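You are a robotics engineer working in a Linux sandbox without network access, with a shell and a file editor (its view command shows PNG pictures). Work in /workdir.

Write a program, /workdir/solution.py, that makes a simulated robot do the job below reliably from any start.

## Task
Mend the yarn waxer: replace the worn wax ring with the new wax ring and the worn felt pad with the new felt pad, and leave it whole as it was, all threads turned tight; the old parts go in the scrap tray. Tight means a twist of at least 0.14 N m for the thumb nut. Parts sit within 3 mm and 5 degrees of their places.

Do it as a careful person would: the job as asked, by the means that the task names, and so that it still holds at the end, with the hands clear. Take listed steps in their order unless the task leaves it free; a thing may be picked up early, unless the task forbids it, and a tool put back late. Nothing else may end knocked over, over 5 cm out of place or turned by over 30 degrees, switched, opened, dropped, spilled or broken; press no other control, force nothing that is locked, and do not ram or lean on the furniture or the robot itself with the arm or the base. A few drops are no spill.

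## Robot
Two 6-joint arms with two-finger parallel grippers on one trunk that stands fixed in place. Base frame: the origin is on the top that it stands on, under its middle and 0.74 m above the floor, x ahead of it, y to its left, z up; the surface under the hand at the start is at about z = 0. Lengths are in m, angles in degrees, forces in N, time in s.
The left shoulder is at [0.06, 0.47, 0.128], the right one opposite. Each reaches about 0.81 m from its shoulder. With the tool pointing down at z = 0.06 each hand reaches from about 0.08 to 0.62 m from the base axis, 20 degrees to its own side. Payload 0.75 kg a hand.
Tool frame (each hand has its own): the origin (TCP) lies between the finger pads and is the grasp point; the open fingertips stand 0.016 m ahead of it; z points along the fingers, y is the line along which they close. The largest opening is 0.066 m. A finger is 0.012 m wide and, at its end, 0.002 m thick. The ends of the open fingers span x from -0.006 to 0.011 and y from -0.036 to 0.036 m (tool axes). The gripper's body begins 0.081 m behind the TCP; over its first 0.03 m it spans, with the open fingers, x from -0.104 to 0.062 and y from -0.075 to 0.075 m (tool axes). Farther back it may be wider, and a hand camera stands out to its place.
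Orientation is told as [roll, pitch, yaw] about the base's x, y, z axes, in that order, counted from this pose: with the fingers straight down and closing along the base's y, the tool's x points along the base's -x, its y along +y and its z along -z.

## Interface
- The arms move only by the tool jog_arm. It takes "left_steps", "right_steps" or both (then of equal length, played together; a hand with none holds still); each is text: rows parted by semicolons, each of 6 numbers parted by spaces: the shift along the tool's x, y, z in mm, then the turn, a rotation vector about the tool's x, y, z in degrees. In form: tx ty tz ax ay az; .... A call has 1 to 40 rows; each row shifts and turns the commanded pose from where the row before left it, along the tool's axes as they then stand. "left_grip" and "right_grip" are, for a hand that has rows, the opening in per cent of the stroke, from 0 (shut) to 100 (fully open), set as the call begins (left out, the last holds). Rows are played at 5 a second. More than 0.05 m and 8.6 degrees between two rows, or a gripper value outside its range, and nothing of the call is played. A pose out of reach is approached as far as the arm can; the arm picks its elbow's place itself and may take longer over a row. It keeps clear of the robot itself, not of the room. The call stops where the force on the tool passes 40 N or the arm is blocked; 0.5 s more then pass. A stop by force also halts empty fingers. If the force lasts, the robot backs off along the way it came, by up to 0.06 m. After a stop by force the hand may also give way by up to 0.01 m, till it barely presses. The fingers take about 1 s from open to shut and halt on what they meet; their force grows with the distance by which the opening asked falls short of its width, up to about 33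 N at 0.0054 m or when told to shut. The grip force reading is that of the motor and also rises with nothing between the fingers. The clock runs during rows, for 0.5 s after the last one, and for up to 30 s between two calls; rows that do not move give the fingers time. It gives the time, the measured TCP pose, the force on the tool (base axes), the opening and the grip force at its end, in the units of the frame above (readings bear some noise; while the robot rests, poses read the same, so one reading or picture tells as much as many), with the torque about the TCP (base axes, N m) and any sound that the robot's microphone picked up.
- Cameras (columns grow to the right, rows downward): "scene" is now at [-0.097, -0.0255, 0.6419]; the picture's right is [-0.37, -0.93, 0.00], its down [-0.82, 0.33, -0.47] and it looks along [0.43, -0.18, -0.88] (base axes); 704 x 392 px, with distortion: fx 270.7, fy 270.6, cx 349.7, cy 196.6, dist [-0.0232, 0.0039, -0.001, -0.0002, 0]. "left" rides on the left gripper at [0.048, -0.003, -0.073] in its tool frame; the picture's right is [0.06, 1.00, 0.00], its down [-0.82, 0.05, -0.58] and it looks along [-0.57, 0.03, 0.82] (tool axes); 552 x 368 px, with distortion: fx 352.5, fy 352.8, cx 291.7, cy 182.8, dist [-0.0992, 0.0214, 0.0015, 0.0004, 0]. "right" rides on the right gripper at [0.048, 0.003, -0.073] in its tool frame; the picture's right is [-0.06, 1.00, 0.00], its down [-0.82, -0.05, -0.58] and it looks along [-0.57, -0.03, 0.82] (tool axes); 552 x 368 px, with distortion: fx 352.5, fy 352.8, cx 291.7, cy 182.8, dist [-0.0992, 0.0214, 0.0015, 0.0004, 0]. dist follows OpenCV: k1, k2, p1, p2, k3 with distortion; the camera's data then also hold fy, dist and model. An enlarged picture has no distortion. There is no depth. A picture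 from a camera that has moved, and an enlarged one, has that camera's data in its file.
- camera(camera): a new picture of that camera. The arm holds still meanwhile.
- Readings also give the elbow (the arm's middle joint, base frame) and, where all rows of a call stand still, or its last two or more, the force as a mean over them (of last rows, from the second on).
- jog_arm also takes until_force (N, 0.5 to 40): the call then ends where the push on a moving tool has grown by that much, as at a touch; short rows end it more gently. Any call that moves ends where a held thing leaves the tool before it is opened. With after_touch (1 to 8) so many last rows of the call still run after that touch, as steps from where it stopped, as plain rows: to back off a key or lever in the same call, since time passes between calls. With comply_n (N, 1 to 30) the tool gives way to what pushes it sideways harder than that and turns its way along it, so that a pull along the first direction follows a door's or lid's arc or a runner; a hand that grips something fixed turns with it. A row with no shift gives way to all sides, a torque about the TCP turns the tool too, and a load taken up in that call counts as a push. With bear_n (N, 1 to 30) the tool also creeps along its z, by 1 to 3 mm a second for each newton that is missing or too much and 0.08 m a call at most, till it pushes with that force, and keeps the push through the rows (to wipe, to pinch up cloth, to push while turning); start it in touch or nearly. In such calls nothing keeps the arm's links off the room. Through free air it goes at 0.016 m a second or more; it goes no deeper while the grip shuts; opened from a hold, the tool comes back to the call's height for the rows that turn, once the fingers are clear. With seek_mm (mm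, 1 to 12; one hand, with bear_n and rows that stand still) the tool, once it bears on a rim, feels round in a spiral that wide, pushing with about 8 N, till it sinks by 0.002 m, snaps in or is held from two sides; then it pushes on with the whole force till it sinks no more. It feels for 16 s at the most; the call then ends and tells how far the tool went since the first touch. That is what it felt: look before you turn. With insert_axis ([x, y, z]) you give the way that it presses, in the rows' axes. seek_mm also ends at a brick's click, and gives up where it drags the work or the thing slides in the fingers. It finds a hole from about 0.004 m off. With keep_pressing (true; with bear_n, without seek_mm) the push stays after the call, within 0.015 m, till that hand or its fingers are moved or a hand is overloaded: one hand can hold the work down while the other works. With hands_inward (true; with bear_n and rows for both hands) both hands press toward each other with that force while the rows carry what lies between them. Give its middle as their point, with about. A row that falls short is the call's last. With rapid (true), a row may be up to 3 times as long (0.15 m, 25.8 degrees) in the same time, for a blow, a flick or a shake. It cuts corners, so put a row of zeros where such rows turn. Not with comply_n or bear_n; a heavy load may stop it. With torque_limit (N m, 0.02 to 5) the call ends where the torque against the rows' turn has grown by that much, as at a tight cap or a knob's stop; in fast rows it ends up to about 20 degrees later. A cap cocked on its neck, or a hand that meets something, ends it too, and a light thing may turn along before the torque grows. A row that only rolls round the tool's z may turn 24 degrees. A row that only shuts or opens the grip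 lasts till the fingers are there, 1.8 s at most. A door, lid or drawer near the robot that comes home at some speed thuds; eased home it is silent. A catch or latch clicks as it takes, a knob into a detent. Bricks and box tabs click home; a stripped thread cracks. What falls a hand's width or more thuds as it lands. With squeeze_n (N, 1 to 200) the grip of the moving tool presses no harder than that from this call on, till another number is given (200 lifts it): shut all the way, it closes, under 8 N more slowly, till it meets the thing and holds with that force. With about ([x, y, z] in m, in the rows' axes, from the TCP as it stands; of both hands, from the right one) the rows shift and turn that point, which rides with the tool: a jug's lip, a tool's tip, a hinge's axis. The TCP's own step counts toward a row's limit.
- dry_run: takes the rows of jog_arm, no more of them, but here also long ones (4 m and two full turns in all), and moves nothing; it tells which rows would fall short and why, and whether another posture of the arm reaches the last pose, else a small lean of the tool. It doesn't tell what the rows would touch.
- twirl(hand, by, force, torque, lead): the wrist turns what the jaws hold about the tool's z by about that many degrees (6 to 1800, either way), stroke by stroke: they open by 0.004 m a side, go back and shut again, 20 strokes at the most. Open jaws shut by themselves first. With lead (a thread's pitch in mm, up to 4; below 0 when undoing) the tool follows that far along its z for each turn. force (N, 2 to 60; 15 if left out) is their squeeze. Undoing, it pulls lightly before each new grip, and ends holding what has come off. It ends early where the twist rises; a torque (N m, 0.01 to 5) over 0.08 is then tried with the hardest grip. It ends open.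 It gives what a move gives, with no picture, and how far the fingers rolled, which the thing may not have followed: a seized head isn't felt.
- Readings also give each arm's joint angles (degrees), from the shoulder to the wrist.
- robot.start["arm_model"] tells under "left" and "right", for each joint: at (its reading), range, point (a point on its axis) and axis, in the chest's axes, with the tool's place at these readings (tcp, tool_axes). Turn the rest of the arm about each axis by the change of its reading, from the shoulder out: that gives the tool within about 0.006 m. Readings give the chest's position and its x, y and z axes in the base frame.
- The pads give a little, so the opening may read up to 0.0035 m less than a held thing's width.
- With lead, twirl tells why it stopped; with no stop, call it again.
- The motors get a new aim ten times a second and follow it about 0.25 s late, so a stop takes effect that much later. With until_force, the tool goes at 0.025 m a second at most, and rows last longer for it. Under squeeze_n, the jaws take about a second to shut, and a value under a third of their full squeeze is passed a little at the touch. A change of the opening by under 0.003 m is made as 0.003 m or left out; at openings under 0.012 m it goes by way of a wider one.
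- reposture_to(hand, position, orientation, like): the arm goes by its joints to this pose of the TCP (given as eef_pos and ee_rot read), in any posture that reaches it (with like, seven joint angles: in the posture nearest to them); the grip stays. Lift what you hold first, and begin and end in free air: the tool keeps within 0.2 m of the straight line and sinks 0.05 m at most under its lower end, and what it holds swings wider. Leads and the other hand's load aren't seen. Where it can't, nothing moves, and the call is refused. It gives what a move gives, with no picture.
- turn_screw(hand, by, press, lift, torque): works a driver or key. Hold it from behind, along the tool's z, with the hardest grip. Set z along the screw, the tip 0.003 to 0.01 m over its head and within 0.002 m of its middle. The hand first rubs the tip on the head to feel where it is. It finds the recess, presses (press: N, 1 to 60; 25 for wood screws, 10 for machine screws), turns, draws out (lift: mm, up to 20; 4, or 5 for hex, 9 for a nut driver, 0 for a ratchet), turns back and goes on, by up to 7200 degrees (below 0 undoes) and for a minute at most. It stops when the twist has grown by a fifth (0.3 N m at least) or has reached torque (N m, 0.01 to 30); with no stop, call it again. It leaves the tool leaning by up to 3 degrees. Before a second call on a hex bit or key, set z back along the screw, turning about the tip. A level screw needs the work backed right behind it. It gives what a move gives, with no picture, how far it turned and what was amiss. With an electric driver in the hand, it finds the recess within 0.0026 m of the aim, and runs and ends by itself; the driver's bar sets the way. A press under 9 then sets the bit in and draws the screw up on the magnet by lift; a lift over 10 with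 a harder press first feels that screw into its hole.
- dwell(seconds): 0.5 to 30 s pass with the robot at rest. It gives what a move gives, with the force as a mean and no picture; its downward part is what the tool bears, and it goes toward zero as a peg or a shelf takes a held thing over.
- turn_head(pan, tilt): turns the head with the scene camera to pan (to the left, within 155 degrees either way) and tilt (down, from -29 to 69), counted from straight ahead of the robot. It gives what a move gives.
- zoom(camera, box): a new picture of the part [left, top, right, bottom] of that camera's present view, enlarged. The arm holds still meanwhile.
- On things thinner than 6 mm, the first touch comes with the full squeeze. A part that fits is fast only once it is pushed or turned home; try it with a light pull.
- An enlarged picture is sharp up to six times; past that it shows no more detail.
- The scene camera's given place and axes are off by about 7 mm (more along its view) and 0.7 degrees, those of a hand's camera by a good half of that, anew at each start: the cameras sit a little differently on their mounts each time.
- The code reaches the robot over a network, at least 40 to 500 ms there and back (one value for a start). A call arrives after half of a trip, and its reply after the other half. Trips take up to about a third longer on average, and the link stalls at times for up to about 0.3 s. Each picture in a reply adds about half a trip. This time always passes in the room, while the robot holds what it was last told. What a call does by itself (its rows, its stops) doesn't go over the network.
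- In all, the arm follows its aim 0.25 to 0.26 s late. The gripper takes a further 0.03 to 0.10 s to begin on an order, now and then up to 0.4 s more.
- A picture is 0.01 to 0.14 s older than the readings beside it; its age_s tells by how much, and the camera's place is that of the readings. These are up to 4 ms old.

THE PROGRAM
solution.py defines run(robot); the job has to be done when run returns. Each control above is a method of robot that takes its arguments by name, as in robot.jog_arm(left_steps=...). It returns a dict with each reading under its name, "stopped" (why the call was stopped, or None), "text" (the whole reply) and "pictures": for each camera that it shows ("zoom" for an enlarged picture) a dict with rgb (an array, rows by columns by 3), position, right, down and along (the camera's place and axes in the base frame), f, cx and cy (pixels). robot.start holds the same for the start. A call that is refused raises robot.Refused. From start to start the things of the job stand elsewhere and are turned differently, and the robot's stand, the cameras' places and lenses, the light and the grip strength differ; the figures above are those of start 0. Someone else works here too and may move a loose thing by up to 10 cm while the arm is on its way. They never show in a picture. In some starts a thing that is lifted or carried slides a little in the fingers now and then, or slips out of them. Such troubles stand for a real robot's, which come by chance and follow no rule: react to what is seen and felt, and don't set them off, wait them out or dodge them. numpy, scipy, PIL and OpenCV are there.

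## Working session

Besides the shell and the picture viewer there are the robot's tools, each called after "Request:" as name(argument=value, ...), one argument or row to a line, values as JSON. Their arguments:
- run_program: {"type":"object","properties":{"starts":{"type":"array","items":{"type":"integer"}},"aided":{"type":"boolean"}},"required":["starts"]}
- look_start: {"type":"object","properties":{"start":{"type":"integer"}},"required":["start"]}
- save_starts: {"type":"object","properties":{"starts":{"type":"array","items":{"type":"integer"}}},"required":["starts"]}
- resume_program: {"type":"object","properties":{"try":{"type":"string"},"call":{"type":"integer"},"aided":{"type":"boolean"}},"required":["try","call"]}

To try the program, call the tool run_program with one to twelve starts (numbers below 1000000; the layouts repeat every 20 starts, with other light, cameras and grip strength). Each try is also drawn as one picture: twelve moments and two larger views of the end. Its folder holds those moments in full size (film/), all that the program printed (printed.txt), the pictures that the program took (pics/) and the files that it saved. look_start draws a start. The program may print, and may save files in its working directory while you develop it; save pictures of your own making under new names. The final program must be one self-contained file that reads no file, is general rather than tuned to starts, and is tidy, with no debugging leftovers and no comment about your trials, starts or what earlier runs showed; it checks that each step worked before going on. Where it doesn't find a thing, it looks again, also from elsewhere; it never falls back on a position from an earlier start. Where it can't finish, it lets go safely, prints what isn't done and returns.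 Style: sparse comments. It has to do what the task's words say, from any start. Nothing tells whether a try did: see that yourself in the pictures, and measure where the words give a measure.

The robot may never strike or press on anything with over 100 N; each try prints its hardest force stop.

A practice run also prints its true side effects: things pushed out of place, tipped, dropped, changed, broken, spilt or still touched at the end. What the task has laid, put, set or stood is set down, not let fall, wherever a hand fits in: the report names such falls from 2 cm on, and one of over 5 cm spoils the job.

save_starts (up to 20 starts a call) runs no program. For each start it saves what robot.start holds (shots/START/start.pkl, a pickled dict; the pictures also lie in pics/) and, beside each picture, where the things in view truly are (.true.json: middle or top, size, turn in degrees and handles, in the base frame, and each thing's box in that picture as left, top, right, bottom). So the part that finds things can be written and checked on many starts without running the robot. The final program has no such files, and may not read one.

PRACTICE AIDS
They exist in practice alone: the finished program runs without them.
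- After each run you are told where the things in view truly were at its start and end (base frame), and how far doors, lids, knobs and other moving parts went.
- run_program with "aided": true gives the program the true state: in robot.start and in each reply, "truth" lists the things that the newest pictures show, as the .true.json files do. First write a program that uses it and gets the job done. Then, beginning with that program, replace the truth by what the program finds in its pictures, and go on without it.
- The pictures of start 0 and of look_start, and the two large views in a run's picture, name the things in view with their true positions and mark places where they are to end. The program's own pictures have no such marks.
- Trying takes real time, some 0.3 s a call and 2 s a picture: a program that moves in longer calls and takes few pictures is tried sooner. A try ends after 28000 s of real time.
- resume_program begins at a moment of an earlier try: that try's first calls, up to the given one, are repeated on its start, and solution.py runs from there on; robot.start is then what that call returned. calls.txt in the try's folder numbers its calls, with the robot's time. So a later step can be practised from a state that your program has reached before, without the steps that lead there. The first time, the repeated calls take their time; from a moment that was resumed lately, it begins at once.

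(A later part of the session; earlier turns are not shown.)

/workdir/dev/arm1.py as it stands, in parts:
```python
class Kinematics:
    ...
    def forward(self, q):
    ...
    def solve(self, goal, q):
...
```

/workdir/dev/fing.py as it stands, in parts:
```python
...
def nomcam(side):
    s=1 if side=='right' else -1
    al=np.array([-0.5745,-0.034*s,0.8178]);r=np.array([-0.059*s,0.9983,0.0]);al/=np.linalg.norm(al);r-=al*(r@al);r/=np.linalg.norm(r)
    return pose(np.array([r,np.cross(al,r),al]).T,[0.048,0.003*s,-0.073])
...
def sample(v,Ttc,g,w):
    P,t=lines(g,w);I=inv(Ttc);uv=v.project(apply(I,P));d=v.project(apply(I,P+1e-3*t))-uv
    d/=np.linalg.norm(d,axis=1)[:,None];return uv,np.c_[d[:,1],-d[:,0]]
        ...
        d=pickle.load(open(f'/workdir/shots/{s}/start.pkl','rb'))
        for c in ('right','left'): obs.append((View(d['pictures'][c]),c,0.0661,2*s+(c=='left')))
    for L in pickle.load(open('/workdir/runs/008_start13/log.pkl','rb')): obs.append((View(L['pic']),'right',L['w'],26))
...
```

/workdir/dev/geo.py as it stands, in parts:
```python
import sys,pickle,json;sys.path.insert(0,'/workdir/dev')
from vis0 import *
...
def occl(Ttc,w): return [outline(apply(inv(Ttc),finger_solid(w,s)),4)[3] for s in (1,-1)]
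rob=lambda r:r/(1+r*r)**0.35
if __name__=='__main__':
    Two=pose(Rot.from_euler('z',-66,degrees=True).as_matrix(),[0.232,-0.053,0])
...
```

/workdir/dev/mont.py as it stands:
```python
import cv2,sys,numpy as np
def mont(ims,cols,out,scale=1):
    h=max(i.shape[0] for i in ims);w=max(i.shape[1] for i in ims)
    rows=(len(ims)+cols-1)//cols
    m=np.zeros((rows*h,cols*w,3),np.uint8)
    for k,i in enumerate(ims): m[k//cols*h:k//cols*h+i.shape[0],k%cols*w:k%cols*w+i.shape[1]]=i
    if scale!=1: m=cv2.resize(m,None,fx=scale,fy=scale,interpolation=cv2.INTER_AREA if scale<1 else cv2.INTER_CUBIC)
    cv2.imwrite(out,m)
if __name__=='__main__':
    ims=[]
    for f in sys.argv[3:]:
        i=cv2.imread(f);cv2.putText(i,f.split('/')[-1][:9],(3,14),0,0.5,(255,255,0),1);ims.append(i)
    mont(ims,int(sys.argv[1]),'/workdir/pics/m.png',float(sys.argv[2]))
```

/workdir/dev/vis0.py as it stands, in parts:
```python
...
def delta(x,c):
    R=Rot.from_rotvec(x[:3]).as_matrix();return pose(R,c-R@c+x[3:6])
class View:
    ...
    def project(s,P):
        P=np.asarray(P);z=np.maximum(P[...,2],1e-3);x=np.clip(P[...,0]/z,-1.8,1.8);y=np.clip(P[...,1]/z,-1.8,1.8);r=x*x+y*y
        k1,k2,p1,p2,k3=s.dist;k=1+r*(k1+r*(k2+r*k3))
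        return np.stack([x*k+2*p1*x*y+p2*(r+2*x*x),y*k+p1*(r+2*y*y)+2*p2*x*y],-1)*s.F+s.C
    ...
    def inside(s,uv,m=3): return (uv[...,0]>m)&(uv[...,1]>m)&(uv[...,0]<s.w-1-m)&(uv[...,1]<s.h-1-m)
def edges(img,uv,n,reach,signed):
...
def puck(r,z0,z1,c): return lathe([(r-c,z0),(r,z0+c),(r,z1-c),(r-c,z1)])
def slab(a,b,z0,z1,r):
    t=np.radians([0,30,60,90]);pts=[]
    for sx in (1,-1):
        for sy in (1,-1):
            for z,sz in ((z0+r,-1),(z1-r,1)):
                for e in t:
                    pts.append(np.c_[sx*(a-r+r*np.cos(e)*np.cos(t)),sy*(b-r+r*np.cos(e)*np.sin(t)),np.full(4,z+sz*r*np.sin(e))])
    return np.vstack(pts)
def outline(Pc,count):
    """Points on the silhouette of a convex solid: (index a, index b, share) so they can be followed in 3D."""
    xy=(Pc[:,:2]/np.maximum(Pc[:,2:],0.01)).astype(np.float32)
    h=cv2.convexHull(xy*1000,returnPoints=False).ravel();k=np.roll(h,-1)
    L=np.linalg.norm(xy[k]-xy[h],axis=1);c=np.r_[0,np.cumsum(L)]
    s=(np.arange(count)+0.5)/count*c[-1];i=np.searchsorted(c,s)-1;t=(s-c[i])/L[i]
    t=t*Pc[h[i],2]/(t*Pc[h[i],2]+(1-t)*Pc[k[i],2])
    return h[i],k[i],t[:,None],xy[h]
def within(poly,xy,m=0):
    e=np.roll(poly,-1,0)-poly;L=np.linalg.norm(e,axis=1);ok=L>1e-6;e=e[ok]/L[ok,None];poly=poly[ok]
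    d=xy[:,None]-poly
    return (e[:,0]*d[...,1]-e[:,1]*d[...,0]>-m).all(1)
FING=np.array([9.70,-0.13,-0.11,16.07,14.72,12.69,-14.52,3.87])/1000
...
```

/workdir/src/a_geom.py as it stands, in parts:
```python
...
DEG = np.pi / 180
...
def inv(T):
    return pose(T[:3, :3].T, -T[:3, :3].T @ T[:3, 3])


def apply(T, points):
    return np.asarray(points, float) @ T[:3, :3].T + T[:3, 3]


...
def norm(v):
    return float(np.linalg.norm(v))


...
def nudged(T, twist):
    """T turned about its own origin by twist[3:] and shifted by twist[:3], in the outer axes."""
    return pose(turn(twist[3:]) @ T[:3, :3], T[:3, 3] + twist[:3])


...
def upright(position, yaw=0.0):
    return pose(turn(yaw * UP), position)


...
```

View /workdir/pics/m.png

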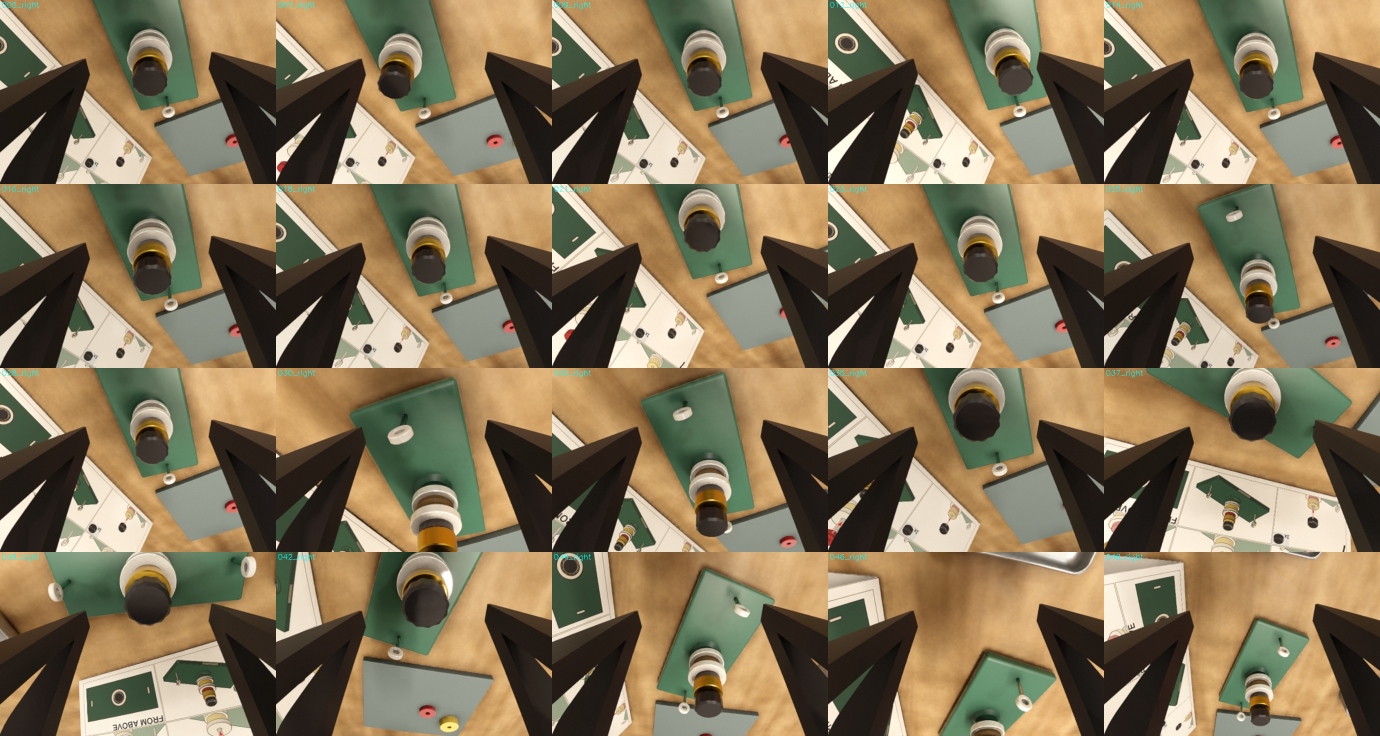

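```bash
cd /workdir; cat > dev/wfit.py <<'E'
import sys,pickle,json;sys.path.insert(0,'/workdir/dev');sys.path.insert(0,'/workdir/src')
from vis0 import *
from a_geom import *
exec(open('/workdir/dev/arm1.py').read())
from fing import nomcam,sample
from geo import occl,rob
from scipy.optimize import least_squares
from mont import mont
np.set_printoptions(precision=2,suppress=True,linewidth=170)
def calib(pic,side,w):
    v=View(pic);im=cv2.GaussianBlur(np.sqrt(v.rgb.mean(2)),(0,0),0.7);x=np.zeros(6)
    for reach in (30,25,15,8,5,3,2):
        uv,n=sample(v,nomcam(side)@delta(x,np.zeros(3)),FING,w);d,b=edges(im,uv,n,reach,1);u=uv+n*d[:,None];ok=b>0.5
        x=least_squares(lambda x:np.r_[rob(((sample(v,nomcam(side)@delta(x,np.zeros(3)),FING,w)[0]-u)*n).sum(1)*ok/max(.4,reach/5))*.5,x/[.005,.005,.005,.003,.003,.004]],x,x_scale=.003).x
    return nomcam(side)@delta(x,np.zeros(3))
def solids(g):
    a,b,z0,h,r,rd,cd,rb,rn,zn=g
    return [('plate',slab(a,b,z0,h,r)),('disc',puck(rd,.035,.044,cd)),('ring',puck(.019,.044,.06,.001)),('disc',puck(rd,.06,.069,cd)),('felt',puck(.016,.069,.078,.0005)),('brass',puck(rb,.078,.094,.001)),('nut',puck(rn,.101,zn,.002))]
def feats(v):
    im=cv2.GaussianBlur(v.rgb,(0,0),0.7)+5;R,G,B=cv2.split(im)
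    return dict(plate=np.tanh((G-R)/(G+R)/0.12)*3,disc=np.sqrt(im.min(2)),nut=-np.sqrt(im.max(2)),brass=(R-B)/(R+B)*8)
GOOD=dict(plate={None},disc={None,'plate','ring'},brass={'plate','disc','felt'},nut={None,'plate','disc'})
def measure(v,F,Tco,S,occ,reach,only=None):
    out=[];O=[]
    for name,P in S:
        Pc=apply(Tco,P);O.append((Pc,)+outline(Pc,200 if name=='plate' else 70))
    for j,(name,P) in enumerate(S):
        if name not in F or (only and name not in only):continue
        Pc,ia,ib,t,poly=O[j];Q=Pc[ia]*(1-t)+Pc[ib]*t;xy=Q[:,:2]/Q[:,2:]
        uv=v.project(Q);e=Pc[ib]-Pc[ia];d=v.project(Q+1e-4*e/np.linalg.norm(e,axis=1)[:,None])-uv;d/=np.linalg.norm(d,axis=1)[:,None]+1e-12
        n=np.c_[d[:,1],-d[:,0]];ok=v.inside(uv,min(reach,5)+2)
        for o in occ+[o[4] for o in O[j+1:]]: ok&=~within(o,xy,(min(reach,8)+2)/v.F[0])
        good=np.full(len(xy),None in GOOD[name])
        for k in range(j):
            if S[k][0] in GOOD[name]: good|=within(O[k][4],xy,-2/v.F[0])
            else: good&=~within(O[k][4],xy,2/v.F[0])
        dd,b=edges(F[name],uv,n,reach,-1);ok&=(b>0.6)&good
        out.append((j,ia[ok],ib[ok],t[ok],(uv+n*dd[:,None])[ok],n[ok]))
    return out
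def resid(v,Tco,S,M):
    return np.concatenate([((v.project(apply(Tco,S[j][1][ia]*(1-t)+S[j][1][ib]*t))-u)*n).sum(1) for j,ia,ib,t,u,n in M])
if __name__=='__main__':
  g=np.array([110,50,6,16,3,24,.7,17,14.7,115])/1000;S=solids(g);ALL=[]
  for s in (0,2,4,7):
    LOG,_=pickle.load(open(f'/workdir/runs/013_start{s}/log.pkl','rb'));H=LOG[0];cam=calib(H['start']['pictures']['right'],'right',.0661)
    Two=upright(H['W'],H['yaw']*DEG);x0=np.zeros(6)
    for L in [LOG[18]]+LOG[1:]:
        v=View(L['pic']);F=feats(v);x=x0.copy();oc=occl(cam,L['w'])
        Tco=lambda x:inv(nudged(L['read'],x)@cam)@Two
        first=not x0.any()
        for reach in ((50,40,30) if first else ())+(15,10,6,4,3,2,2):
            M=measure(v,F,Tco(x),S,oc,reach,['plate'] if reach>6 else None)
            x=least_squares(lambda x:np.r_[rob(resid(v,Tco(x),S,M)/max(.4,reach/4)),(x-x0)/np.array([.01,.01,.01,.05,.05,.05])*(1 if first or reach<6 else 4)],x,x_scale=.003,max_nfev=5).x
        if first:x0=x.copy();continue
        L.update(v=v,F=F,x=x,cam=cam,Two=Two,oc=oc,s=s,kin=Kinematics(H['start'],'right'),M=M);ALL.append(L)
  for it in range(3):
    def Tco(L,x):return inv(nudged(L['read'],x)@L['cam'])@L['Two']
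    A=np.zeros((10,10));b=np.zeros(10);store=[]
    for L in ALL:
        M=L['M']=measure(L['v'],L['F'],Tco(L,L['x']),S,L['oc'],2)
        r=resid(L['v'],Tco(L,L['x']),S,M);w=1/(1+(r/.5)**2)
        Jx=np.array([(resid(L['v'],Tco(L,L['x']+1e-5*e),S,M)-r)/1e-5 for e in np.eye(6)]).T
        if 'SS' not in dir() or SSi!=it: SS=[solids(g+1e-5*e) for e in np.eye(10)];SSi=it
        Jg=np.array([(resid(L['v'],Tco(L,L['x']),q,M)-r)/1e-5 for q in SS]).T
        Hx=np.linalg.inv(Jx.T*w@Jx);C=Jg.T*w@Jx
        A+=Jg.T*w@Jg-C@Hx@C.T;b+=Jg.T*w@r-C@Hx@(Jx.T*w@r);store.append((Hx,C,Jx.T*w@r));L['cov']=Hx
    dg=-np.linalg.solve(A+np.eye(10)*1e6,b);g=g+dg;S=solids(g);print(g*1000)
    for L,(Hx,C,bx) in zip(ALL,store):L['x']=L['x']-Hx@(bx+C.T@dg)
  pickle.dump([{k:L[k] for k in ('tag','read','q','lag','x','s','cov')}|dict(J=L['kin'].forward(L['q'])[1]) for L in ALL],open('/workdir/dev/err.pkl','wb'))
  for L in ALL[40:60]:
    r=resid(L['v'],Tco(L,L['x']),S,L['M'])
    print(L['tag'].ljust(22),L['x'][:3]*1000,np.degrees(L['x'][3:]),np.percentile(abs(r),[50,90]),np.sqrt(np.diag(L['cov']))*[1e3,1e3,1e3,57,57,57])
  ims=[]
  for i in (0,12,33,35,57,74):
    L=ALL[i];im=np.ascontiguousarray(L['v'].rgb[...,::-1].astype(np.uint8))
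    for mm in L['M']:
        for u,n,rr in zip(mm[4],mm[5],resid(L['v'],Tco(L,L['x']),S,[mm])): cv2.line(im,tuple(np.int32(u.round())),tuple(np.int32((u+10*rr*n).round())),(255,0,255))
    ims.append(im)
  mont(ims,3,'/workdir/pics/m.png',1)
E
time python3 dev/wfit.py
```

```text
[111.36  50.43   5.08  16.26   3.71  24.42   0.4   17.07  14.99 115.56]
[112.28  50.8    4.58  16.16   4.01  24.67   0.22  17.11  15.17 115.95]
[112.92  51.07   4.27  16.03   4.17  24.83   0.13  17.13  15.29 116.24]
(60, 0.04, 0, 0.18)    [-0.55 -1.28  4.01] [ 0.12 -0.25 -1.56] [0.19 0.79] [0.22 0.21 0.28 0.09 0.09 0.1 ]
(60, 0.04, 0.03, 0.18) [-1.83 -0.87  4.46] [ 0.09 -0.31 -1.52] [0.14 0.57] [0.27 0.22 0.28 0.09 0.09 0.11]
(60, 0.04, 0, 0.18)    [-0.82 -1.18  3.73] [ 0.12 -0.37 -1.49] [0.18 0.8 ] [0.22 0.21 0.29 0.08 0.08 0.1 ]
(60, 0.04, -0.03, 0.18) [-0.46 -1.59  3.85] [ 0.19 -0.48 -1.63] [0.2  0.77] [0.21 0.23 0.28 0.09 0.08 0.12]
(60, 0.04, 0, 0.18)    [-0.67 -1.36  4.31] [ 0.17 -0.36 -1.5 ] [0.14 0.68] [0.22 0.21 0.28 0.08 0.08 0.09]
(60, 0.04, 0, 0.15)    [-0.68 -1.52  3.46] [ 0.13 -0.4  -1.54] [0.22 0.73] [0.19 0.18 0.24 0.08 0.08 0.1 ]
(60, 0.04, 0, 0.18)    [-0.83 -1.12  4.38] [ 0.15 -0.36 -1.47] [0.12 0.63] [0.22 0.21 0.27 0.08 0.08 0.09]
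(60, 0.01, 0, 0.18)    [-0.33 -0.47  4.09] [ 0.14 -0.37 -1.55] [0.21 0.85] [0.22 0.21 0.31 0.09 0.09 0.12]
(60, 0.04, 0, 0.18)    [-0.89 -1.27  4.14] [ 0.08 -0.39 -1.51] [0.14 0.61] [0.22 0.21 0.27 0.08 0.08 0.09]
(60, 0.1, 0, 0.18)     [-2.3  -2.78  4.2 ] [ 0.2  -0.51 -1.49] [0.13 0.47] [0.3  0.31 0.2  0.1  0.1  0.07]
(60, 0.04, 0, 0.18)    [-0.62 -1.32  4.41] [ 0.1  -0.31 -1.54] [0.18 0.72] [0.24 0.23 0.3  0.09 0.09 0.1 ]
(60, 0.1, 0, 0.1)      [-2.2  -3.68  2.44] [ 0.13 -0.59 -1.61] [0.24 0.84] [0.19 0.15 0.19 0.09 0.11 0.06]
(60, 0.1, 0, 0.15)     [-2.29 -3.11  3.4 ] [ 0.14 -0.46 -1.55] [0.16 0.48] [0.21 0.21 0.17 0.09 0.08 0.06]
(60, 0, 0, 0.15)       [ 0.74 -0.29  3.7 ] [-0.   -0.08 -1.62] [0.25 1.14] [0.16 0.16 0.26 0.08 0.09 0.13]
(20, 0, 0, 0.15)       [ 0.78 -0.38  3.  ] [-0.22 -0.4  -1.57] [0.22 1.1 ] [0.18 0.14 0.29 0.09 0.08 0.08]
(-20, 0, 0, 0.15)      [ 0.87 -0.95  3.15] [-0.36 -0.32 -1.54] [0.27 1.19] [0.17 0.13 0.21 0.07 0.08 0.1 ]
(100, 0, 0, 0.15)      [-0.24 -0.46  3.05] [ 0.3  -0.33 -1.51] [0.21 1.02] [0.15 0.16 0.25 0.09 0.08 0.13]
(100, 0.12, 0, 0.16)   [-0.11 -4.85  4.34] [ 0.34 -0.04 -1.6 ] [0.2  0.72] [0.29 0.28 0.26 0.11 0.09 0.08]
(100, 0.2, 0, 0.1)     [ 2.32 -7.31  5.77] [-0.05  0.18 -1.5 ] [0.21 0.88] [0.66 0.51 1.17 0.33 0.24 0.17]
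(100, 0.2, 0, 0.2)     [-0.79 -6.68  6.15] [ 0.38 -0.09 -1.6 ] [0.29 0.69] [0.64 0.43 0.6  0.13 0.12 0.12]
real	0m11.641s
user	0m11.301s
sys	0m0.472s
```

View /workdir/pics/m.png

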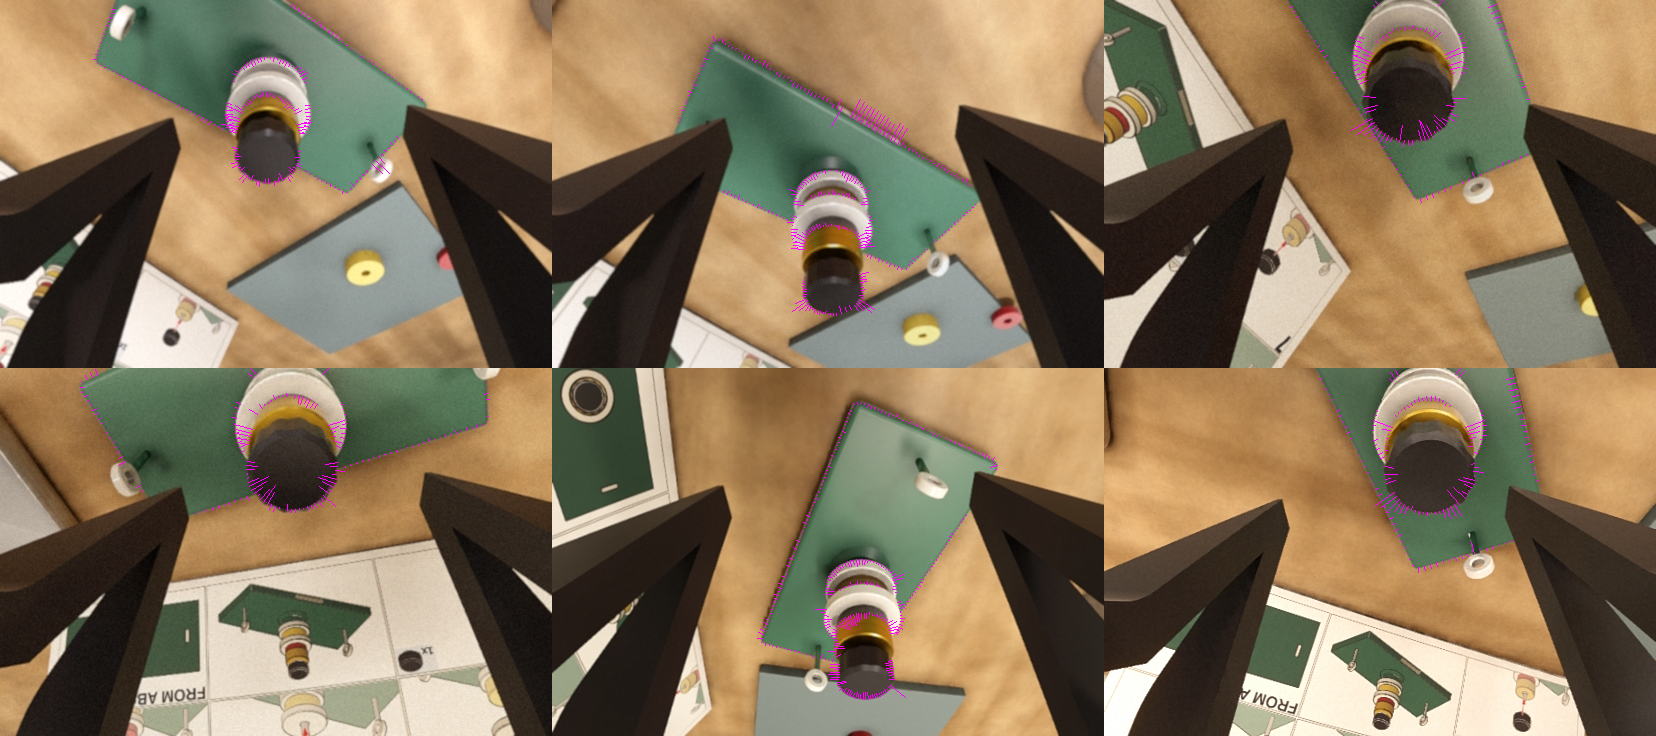

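```bash
cd /workdir; ls; ls dev src runs; cat src/a_geom.py; cat dev/arm1.py
```

```text
dev
layouts.txt
pics
runs
shots
solution.py
src
start0
dev:
arm1.py
e1.py
e10.py
e2.py
e3.py
e4.py
e5.py
e6.py
e7.py
e8.py
e9.py
err.pkl
fing.py
geo.py
lib0.py
mont.py
vis0.py
wfit.py

runs:
002_start1
003_start15
004_start0
005_start0
006_start0
007_start0
008_start13
009_start0
010_start0
011_start0
012_start13
013_start0
013_start2
013_start4
013_start7

src:
a_geom.py
"""Mend the yarn waxer: swap its wax ring and felt pad, and put it together again."""
import cv2
import numpy as np
from scipy.spatial.transform import Rotation

MM = 0.001
DEG = np.pi / 180
UP = np.array([0.0, 0.0, 1.0])
FINGERS_DOWN = np.diag([-1.0, 1.0, -1.0])


class Trouble(Exception):
    """A step could not be done."""


def pose(R, t):
    T = np.eye(4)
    T[:3, :3], T[:3, 3] = R, t
    return T


def inv(T):
    return pose(T[:3, :3].T, -T[:3, :3].T @ T[:3, 3])


def apply(T, points):
    return np.asarray(points, float) @ T[:3, :3].T + T[:3, 3]


def turn(vector):
    return Rotation.from_rotvec(vector).as_matrix()


def rotvec(R):
    return Rotation.from_matrix(R).as_rotvec()


def norm(v):
    return float(np.linalg.norm(v))


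def unit(v):
    return np.asarray(v, float) / (norm(v) + 1e-12)


def skew(v):
    return np.cross(np.eye(3), v)


def nudged(T, twist):
    """T turned about its own origin by twist[3:] and shifted by twist[:3], in the outer axes."""
    return pose(turn(twist[3:]) @ T[:3, :3], T[:3, 3] + twist[:3])


def twist_to(T, goal):
    return np.r_[goal[:3, 3] - T[:3, 3], rotvec(goal[:3, :3] @ T[:3, :3].T)]


def shifted(T, shift):
    return pose(T[:3, :3], T[:3, 3] + shift)


def at_height(T, z):
    return shifted(T, (z - T[2, 3]) * UP)


def upright(position, yaw=0.0):
    return pose(turn(yaw * UP), position)


def hand_pose(position, yaw):
    return pose(turn(yaw * UP) @ FINGERS_DOWN, position)


def yaw_of(T):
    return float(np.arctan2(-T[0, 1], T[1, 1]))


def tilt_of(T):
    return float(np.arccos(min(1.0, abs(T[2, 2]))))


def swing(a, b):
    """The shortest turn that takes direction a to direction b, as a rotation vector."""
    axis = np.cross(a, b)
    return unit(axis) * np.arctan2(norm(axis), np.dot(a, b))


def wrap(angle, period=2 * np.pi):
    return (angle + period / 2) % period - period / 2


class Kinematics:
    def __init__(self, start, side):
        model, joints = start["arm_model"][side], [0, 1, 3, 4, 5, 6]
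        chest = np.array(start["chest position"])
        self.home = np.radians(model["at"])[joints]
        self.limits = np.radians(model["range"])[joints]
        self.points = np.array(model["point"])[joints] + chest
        self.axes = np.array([unit(model["axis"][j]) for j in joints])
        R = Rotation.from_matrix(np.array(model["tool_axes"]).T).as_matrix()
        self.tool = pose(R, model["tcp"] + chest)
        self.shoulder = self.points[1]

    def forward(self, q):
        T, axes, points = np.eye(4), [], []
        for axis, point, R in zip(self.axes, self.points, turn(self.axes * (q - self.home)[:, None])):
            axes.append(T[:3, :3] @ axis)
            points.append(apply(T, point))
            T = T @ pose(R, point - R @ point)
        T = T @ self.tool
        return T, np.vstack([np.cross(axes, T[:3, 3] - points).T, np.transpose(axes)])

    def solve(self, goal, q):
        q = np.array(q, float)
        for _ in range(40):
            T, J = self.forward(q)
            step = np.linalg.solve(J.T @ J + 1e-6 * np.eye(6), J.T @ twist_to(T, goal))
            size = abs(step).max()
            q += step * min(1.0, 0.3 / (size + 1e-12))
            if size < 1e-6:
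                break
        return q

class Arm:
    BAND = np.array([0.17, 0.6, 0.5, 0.3, 0.45, 0.2]) * DEG
    LEVER = np.array([0.45, 0.2, 0.35, 0.2, 0.2, 0.03])
    def __init__(self, robot, side):
        self.robot, self.side = robot, side
        self.kin = Kinematics(robot.start, side)
        self.q = self.kin.home
        self.take(robot.start)
        self.aim = self.read.copy()
        self.lag = np.zeros(6)
        self.centre = np.zeros(6)
    def take(self, reply):
        side=self.side;self.reply=reply
        R = Rotation.from_euler("xyz", reply[side + "_ee_rot"], degrees=True).as_matrix()
        self.read = pose(R @ FINGERS_DOWN, reply[side + "_eef_pos"])
        self.q = self.kin.solve(self.read, np.radians(reply[side + "_joint angles"])[[0,1,3,4,5,6]])
        self.width = reply[side + "_gripper_width"]
        self.force = np.array(reply[side + "_ft_force"]); self.torque=np.array(reply[side + "_wrist_torque"])
    def jog(self, goal, step=0.03, spin=7*DEG, rest=0, grip=None, **options):
        tw = twist_to(self.aim, goal)
        n = int(max(1, np.ceil(norm(tw[:3]) / step), np.ceil(norm(tw[3:]) / spin)))
        rows, T = [], self.aim
        for _ in range(n):
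            rows.append(np.r_[T[:3, :3].T @ tw[:3] / n / MM, T[:3, :3].T @ tw[3:] / n / DEG])
            T = nudged(T, tw / n)
        rows += [np.zeros(6)] * rest
        options[self.side + "_steps"] = "; ".join(" ".join("%.4f" % v for v in r) for r in rows)
        if grip is not None: options[self.side + "_grip"] = grip
        before = self.q
        reply = self.robot.jog_arm(**options)
        self.take(reply)
        self.aim = self.read.copy() if "commanded pose is now" in (reply["stopped"] or "") else goal
        self.lag = self.kin.solve(self.aim, self.q) - self.q
        TRACE.append((self.side,self.q.copy(),self.lag.copy(),self.force,self.torque,self.kin.forward(self.q)[1]))
        self.moved=self.q-before
        return reply
TRACE=[]
```

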